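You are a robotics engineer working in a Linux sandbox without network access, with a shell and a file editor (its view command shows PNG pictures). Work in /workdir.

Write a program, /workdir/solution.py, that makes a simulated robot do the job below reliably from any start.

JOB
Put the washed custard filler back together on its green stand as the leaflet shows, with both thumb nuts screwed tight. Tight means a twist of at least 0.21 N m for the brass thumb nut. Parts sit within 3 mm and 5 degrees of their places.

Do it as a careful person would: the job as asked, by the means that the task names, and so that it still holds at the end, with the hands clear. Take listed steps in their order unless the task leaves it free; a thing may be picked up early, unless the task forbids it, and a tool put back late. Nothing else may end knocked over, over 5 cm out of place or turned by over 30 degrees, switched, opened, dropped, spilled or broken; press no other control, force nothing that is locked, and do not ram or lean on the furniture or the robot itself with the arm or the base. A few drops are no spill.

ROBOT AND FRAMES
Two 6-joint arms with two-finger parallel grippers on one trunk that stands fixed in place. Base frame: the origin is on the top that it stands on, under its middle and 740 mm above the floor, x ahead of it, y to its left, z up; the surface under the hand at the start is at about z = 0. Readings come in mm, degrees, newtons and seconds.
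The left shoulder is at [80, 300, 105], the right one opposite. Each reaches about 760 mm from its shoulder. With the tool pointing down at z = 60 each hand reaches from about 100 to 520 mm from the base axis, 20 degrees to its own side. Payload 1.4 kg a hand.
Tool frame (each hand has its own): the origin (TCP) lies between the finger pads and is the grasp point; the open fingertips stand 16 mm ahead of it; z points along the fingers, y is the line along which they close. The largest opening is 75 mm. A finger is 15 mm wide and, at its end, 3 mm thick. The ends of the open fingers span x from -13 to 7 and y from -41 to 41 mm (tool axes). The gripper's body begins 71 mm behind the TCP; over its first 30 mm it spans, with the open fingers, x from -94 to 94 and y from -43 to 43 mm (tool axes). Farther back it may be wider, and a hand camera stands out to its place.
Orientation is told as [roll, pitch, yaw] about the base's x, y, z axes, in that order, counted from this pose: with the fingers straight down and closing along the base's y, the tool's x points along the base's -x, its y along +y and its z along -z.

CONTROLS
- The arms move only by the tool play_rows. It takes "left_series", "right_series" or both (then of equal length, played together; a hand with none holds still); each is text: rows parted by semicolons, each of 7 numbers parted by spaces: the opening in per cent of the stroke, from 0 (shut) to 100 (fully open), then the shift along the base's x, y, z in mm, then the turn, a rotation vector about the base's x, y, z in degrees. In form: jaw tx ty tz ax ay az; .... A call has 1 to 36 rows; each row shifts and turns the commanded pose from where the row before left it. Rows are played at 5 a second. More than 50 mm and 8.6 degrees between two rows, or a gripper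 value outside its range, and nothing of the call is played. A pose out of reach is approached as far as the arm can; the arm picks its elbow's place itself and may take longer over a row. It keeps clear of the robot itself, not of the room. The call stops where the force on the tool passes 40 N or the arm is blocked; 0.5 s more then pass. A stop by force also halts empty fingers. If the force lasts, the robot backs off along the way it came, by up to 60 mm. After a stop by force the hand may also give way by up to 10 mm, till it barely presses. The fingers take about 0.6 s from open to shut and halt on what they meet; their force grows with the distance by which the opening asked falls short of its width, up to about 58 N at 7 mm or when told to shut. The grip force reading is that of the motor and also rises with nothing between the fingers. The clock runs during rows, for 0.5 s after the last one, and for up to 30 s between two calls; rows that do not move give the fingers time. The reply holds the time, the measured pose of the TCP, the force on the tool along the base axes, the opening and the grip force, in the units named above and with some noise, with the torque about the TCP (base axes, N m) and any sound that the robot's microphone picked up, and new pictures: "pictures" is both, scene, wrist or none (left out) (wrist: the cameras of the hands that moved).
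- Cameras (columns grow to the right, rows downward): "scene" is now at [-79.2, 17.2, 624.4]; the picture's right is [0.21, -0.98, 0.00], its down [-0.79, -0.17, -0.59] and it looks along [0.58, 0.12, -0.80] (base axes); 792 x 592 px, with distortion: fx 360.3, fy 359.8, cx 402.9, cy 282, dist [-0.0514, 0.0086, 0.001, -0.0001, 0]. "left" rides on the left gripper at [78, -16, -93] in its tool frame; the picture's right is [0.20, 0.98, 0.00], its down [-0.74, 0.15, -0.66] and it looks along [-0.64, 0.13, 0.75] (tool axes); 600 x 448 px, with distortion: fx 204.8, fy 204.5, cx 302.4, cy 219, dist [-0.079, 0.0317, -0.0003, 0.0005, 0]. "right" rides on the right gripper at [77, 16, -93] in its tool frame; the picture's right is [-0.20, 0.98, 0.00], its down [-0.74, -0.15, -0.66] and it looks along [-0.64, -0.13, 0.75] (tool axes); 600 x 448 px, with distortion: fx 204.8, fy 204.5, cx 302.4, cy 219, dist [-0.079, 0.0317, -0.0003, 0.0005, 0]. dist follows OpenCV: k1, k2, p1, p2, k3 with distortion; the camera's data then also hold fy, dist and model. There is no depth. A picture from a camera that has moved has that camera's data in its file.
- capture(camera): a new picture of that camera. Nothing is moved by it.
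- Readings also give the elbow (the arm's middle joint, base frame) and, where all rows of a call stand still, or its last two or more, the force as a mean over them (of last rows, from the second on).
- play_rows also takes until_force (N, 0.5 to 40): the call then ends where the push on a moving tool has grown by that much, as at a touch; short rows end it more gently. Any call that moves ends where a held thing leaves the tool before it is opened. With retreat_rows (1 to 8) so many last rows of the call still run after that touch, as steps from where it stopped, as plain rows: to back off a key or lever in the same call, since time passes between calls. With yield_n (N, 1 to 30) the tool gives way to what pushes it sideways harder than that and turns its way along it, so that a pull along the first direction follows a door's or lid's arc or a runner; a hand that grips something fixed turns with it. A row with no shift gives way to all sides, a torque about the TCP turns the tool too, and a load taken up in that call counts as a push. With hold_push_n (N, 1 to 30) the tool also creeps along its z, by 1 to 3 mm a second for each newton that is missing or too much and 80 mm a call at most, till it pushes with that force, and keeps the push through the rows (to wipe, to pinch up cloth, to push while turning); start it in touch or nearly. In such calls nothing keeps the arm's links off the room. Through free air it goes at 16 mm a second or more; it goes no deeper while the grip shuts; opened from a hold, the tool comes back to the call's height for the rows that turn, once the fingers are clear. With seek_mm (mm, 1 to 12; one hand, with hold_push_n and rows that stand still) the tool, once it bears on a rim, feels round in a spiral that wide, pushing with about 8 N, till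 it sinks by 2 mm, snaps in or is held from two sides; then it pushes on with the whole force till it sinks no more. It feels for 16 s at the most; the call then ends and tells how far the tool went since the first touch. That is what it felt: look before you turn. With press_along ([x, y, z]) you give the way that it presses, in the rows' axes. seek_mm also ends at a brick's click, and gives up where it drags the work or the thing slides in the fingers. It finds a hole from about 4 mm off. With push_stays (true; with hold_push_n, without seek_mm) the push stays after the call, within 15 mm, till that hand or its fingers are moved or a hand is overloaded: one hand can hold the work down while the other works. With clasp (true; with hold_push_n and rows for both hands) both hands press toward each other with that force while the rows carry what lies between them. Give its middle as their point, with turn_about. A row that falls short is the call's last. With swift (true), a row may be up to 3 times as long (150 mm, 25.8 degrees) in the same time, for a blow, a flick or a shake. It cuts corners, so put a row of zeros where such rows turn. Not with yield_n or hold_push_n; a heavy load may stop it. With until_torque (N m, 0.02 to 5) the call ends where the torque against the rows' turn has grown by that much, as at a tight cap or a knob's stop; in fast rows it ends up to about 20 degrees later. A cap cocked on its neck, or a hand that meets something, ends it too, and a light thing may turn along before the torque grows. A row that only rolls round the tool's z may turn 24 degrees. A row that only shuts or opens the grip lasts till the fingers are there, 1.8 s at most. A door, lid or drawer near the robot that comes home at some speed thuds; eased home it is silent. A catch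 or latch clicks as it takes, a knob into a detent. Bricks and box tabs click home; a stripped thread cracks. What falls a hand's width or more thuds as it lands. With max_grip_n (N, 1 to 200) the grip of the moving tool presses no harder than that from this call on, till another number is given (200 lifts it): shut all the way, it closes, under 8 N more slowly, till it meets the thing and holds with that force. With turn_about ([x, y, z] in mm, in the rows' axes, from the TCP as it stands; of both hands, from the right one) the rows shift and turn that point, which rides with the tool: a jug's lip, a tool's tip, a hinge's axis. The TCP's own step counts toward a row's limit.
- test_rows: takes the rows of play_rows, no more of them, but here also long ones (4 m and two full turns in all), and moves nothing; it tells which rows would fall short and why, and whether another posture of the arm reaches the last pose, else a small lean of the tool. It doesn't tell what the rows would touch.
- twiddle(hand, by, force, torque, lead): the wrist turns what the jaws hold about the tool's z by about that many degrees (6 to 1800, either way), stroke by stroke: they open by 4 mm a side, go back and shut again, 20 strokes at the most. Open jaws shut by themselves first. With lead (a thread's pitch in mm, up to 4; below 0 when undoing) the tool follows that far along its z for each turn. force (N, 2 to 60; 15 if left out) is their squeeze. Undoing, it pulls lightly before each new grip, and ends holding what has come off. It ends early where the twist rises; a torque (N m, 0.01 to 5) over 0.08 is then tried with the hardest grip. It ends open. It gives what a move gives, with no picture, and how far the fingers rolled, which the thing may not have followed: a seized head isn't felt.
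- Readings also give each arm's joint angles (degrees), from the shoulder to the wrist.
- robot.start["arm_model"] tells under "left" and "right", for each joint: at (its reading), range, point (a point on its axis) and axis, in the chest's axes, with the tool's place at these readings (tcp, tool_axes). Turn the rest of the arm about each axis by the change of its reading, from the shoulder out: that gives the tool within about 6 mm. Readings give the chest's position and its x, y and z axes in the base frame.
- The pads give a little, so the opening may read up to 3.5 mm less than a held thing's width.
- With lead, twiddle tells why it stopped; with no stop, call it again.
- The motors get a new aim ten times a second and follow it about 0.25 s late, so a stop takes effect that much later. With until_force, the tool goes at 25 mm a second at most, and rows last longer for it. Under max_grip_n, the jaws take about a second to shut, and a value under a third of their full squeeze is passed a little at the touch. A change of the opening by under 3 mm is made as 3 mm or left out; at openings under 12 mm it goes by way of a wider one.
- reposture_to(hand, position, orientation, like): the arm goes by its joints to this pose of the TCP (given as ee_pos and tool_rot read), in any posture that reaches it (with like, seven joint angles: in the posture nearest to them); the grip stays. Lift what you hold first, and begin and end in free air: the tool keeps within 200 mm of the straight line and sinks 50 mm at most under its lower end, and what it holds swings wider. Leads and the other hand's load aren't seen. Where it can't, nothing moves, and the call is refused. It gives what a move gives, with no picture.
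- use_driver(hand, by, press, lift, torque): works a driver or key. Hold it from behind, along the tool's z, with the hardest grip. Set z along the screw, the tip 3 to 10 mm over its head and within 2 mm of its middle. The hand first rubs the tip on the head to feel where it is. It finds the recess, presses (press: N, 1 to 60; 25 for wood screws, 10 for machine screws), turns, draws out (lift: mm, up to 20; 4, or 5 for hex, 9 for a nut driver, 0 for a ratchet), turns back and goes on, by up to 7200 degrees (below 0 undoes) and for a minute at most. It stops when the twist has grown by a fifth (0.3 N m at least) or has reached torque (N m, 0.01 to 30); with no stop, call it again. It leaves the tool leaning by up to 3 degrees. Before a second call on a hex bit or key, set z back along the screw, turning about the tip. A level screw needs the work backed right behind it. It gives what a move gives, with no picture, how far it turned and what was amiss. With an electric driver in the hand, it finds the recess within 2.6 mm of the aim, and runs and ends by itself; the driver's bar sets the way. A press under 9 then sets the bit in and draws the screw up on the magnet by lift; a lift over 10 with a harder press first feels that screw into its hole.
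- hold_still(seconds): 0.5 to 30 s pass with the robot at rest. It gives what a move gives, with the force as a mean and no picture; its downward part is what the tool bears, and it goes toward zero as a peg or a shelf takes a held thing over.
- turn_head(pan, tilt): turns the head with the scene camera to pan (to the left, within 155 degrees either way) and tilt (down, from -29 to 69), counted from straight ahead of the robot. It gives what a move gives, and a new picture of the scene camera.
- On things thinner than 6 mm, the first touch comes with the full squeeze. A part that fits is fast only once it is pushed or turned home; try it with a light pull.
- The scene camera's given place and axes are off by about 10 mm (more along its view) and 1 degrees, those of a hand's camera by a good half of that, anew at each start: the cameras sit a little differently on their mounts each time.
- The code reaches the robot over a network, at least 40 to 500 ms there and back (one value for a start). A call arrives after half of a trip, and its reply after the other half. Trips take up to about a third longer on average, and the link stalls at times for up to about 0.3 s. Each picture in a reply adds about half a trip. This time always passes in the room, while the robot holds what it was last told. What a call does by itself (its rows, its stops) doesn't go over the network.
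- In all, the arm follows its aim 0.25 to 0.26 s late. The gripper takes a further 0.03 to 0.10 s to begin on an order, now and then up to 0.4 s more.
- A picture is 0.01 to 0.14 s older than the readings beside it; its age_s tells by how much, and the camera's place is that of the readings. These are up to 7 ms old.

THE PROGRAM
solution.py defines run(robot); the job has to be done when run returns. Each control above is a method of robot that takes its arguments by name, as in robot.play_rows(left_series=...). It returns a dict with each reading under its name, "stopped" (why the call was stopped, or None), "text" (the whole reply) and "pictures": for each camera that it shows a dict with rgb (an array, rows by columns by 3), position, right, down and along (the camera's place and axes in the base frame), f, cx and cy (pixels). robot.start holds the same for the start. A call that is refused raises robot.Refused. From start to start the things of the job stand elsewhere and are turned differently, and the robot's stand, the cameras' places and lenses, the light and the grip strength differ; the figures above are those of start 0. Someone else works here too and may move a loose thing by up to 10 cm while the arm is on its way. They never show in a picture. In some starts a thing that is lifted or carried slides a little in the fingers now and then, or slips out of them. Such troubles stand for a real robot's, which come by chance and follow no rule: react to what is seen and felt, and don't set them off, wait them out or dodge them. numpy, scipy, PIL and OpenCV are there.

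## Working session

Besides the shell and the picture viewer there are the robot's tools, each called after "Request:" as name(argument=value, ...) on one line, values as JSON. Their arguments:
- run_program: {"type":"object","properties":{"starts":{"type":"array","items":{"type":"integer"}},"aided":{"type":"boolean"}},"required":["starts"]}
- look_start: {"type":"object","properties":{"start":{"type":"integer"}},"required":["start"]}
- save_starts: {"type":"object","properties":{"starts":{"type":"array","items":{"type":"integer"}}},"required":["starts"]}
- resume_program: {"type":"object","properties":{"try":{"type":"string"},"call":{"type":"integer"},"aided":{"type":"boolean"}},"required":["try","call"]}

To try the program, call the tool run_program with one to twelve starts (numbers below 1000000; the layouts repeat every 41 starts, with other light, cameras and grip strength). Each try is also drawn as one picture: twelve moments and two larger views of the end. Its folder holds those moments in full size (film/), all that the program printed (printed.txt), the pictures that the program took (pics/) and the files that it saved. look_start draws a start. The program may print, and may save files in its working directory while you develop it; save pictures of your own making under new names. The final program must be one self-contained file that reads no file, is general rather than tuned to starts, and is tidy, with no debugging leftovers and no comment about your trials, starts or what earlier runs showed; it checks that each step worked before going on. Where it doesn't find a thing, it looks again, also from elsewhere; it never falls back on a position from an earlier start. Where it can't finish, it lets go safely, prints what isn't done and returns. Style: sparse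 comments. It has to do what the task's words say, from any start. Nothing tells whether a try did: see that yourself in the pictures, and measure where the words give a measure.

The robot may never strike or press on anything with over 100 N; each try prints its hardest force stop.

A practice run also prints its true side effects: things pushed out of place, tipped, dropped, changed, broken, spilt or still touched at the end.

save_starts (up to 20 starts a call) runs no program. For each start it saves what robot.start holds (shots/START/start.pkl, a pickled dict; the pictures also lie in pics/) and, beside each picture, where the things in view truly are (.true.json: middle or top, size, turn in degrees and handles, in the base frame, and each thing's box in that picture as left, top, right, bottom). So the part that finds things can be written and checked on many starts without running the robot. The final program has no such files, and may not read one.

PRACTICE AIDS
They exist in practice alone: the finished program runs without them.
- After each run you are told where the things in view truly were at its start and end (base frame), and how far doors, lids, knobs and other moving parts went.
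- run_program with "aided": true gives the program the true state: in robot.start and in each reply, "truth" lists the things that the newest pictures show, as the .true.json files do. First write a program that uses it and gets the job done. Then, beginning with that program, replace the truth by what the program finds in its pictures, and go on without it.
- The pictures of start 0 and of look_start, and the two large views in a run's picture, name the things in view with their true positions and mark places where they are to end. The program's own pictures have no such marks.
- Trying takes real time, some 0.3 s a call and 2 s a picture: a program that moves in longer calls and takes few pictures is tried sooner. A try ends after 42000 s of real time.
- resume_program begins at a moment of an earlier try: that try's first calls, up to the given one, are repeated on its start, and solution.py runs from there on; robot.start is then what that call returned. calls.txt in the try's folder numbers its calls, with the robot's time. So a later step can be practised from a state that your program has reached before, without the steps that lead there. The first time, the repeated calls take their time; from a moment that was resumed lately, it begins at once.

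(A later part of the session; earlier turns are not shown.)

View /tmp/end.png

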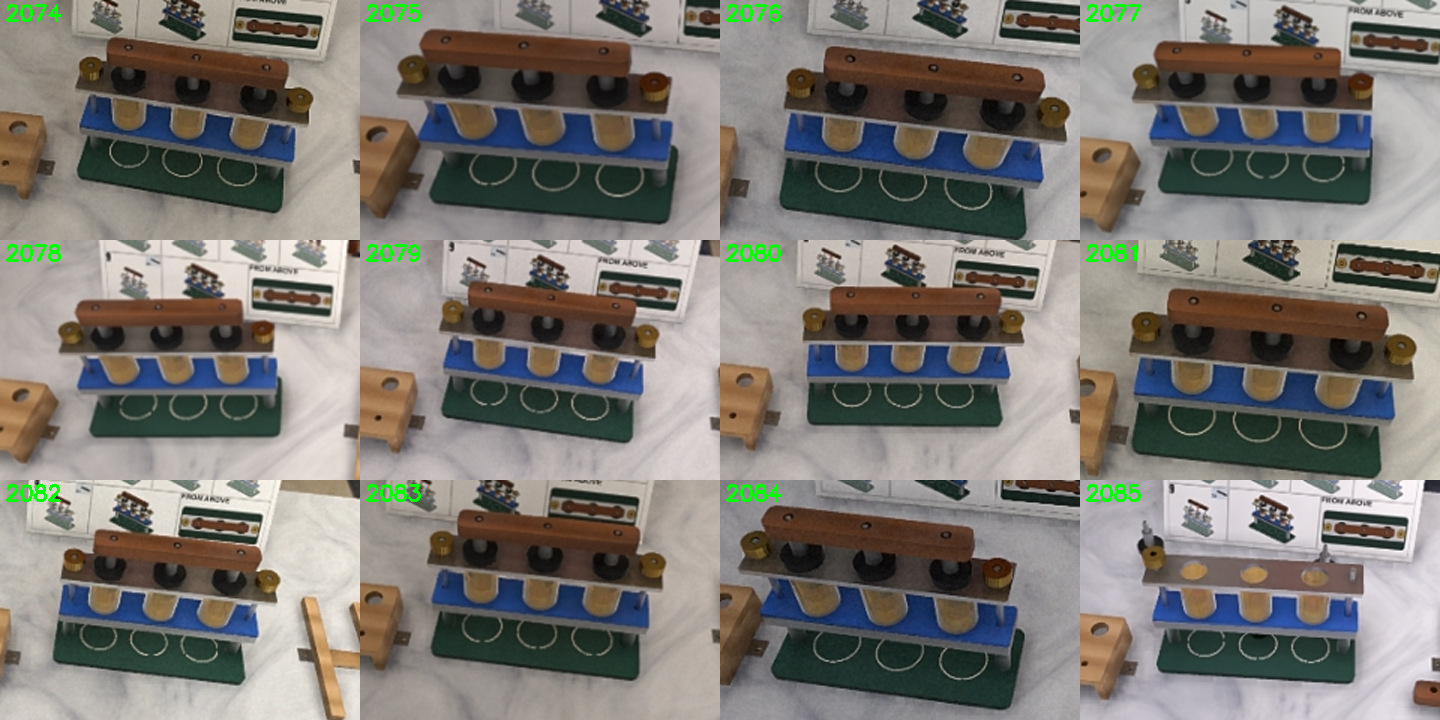

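View /tmp/valves.png

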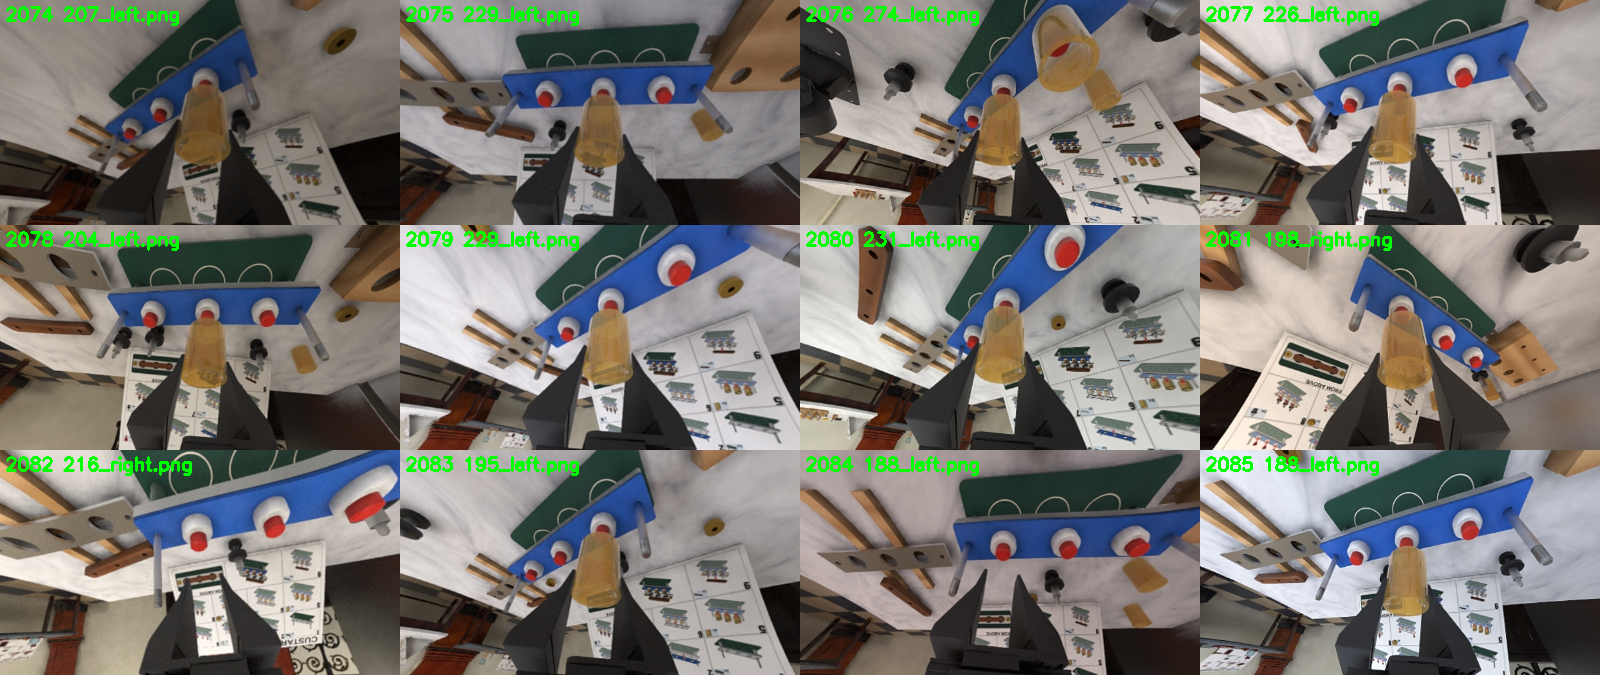

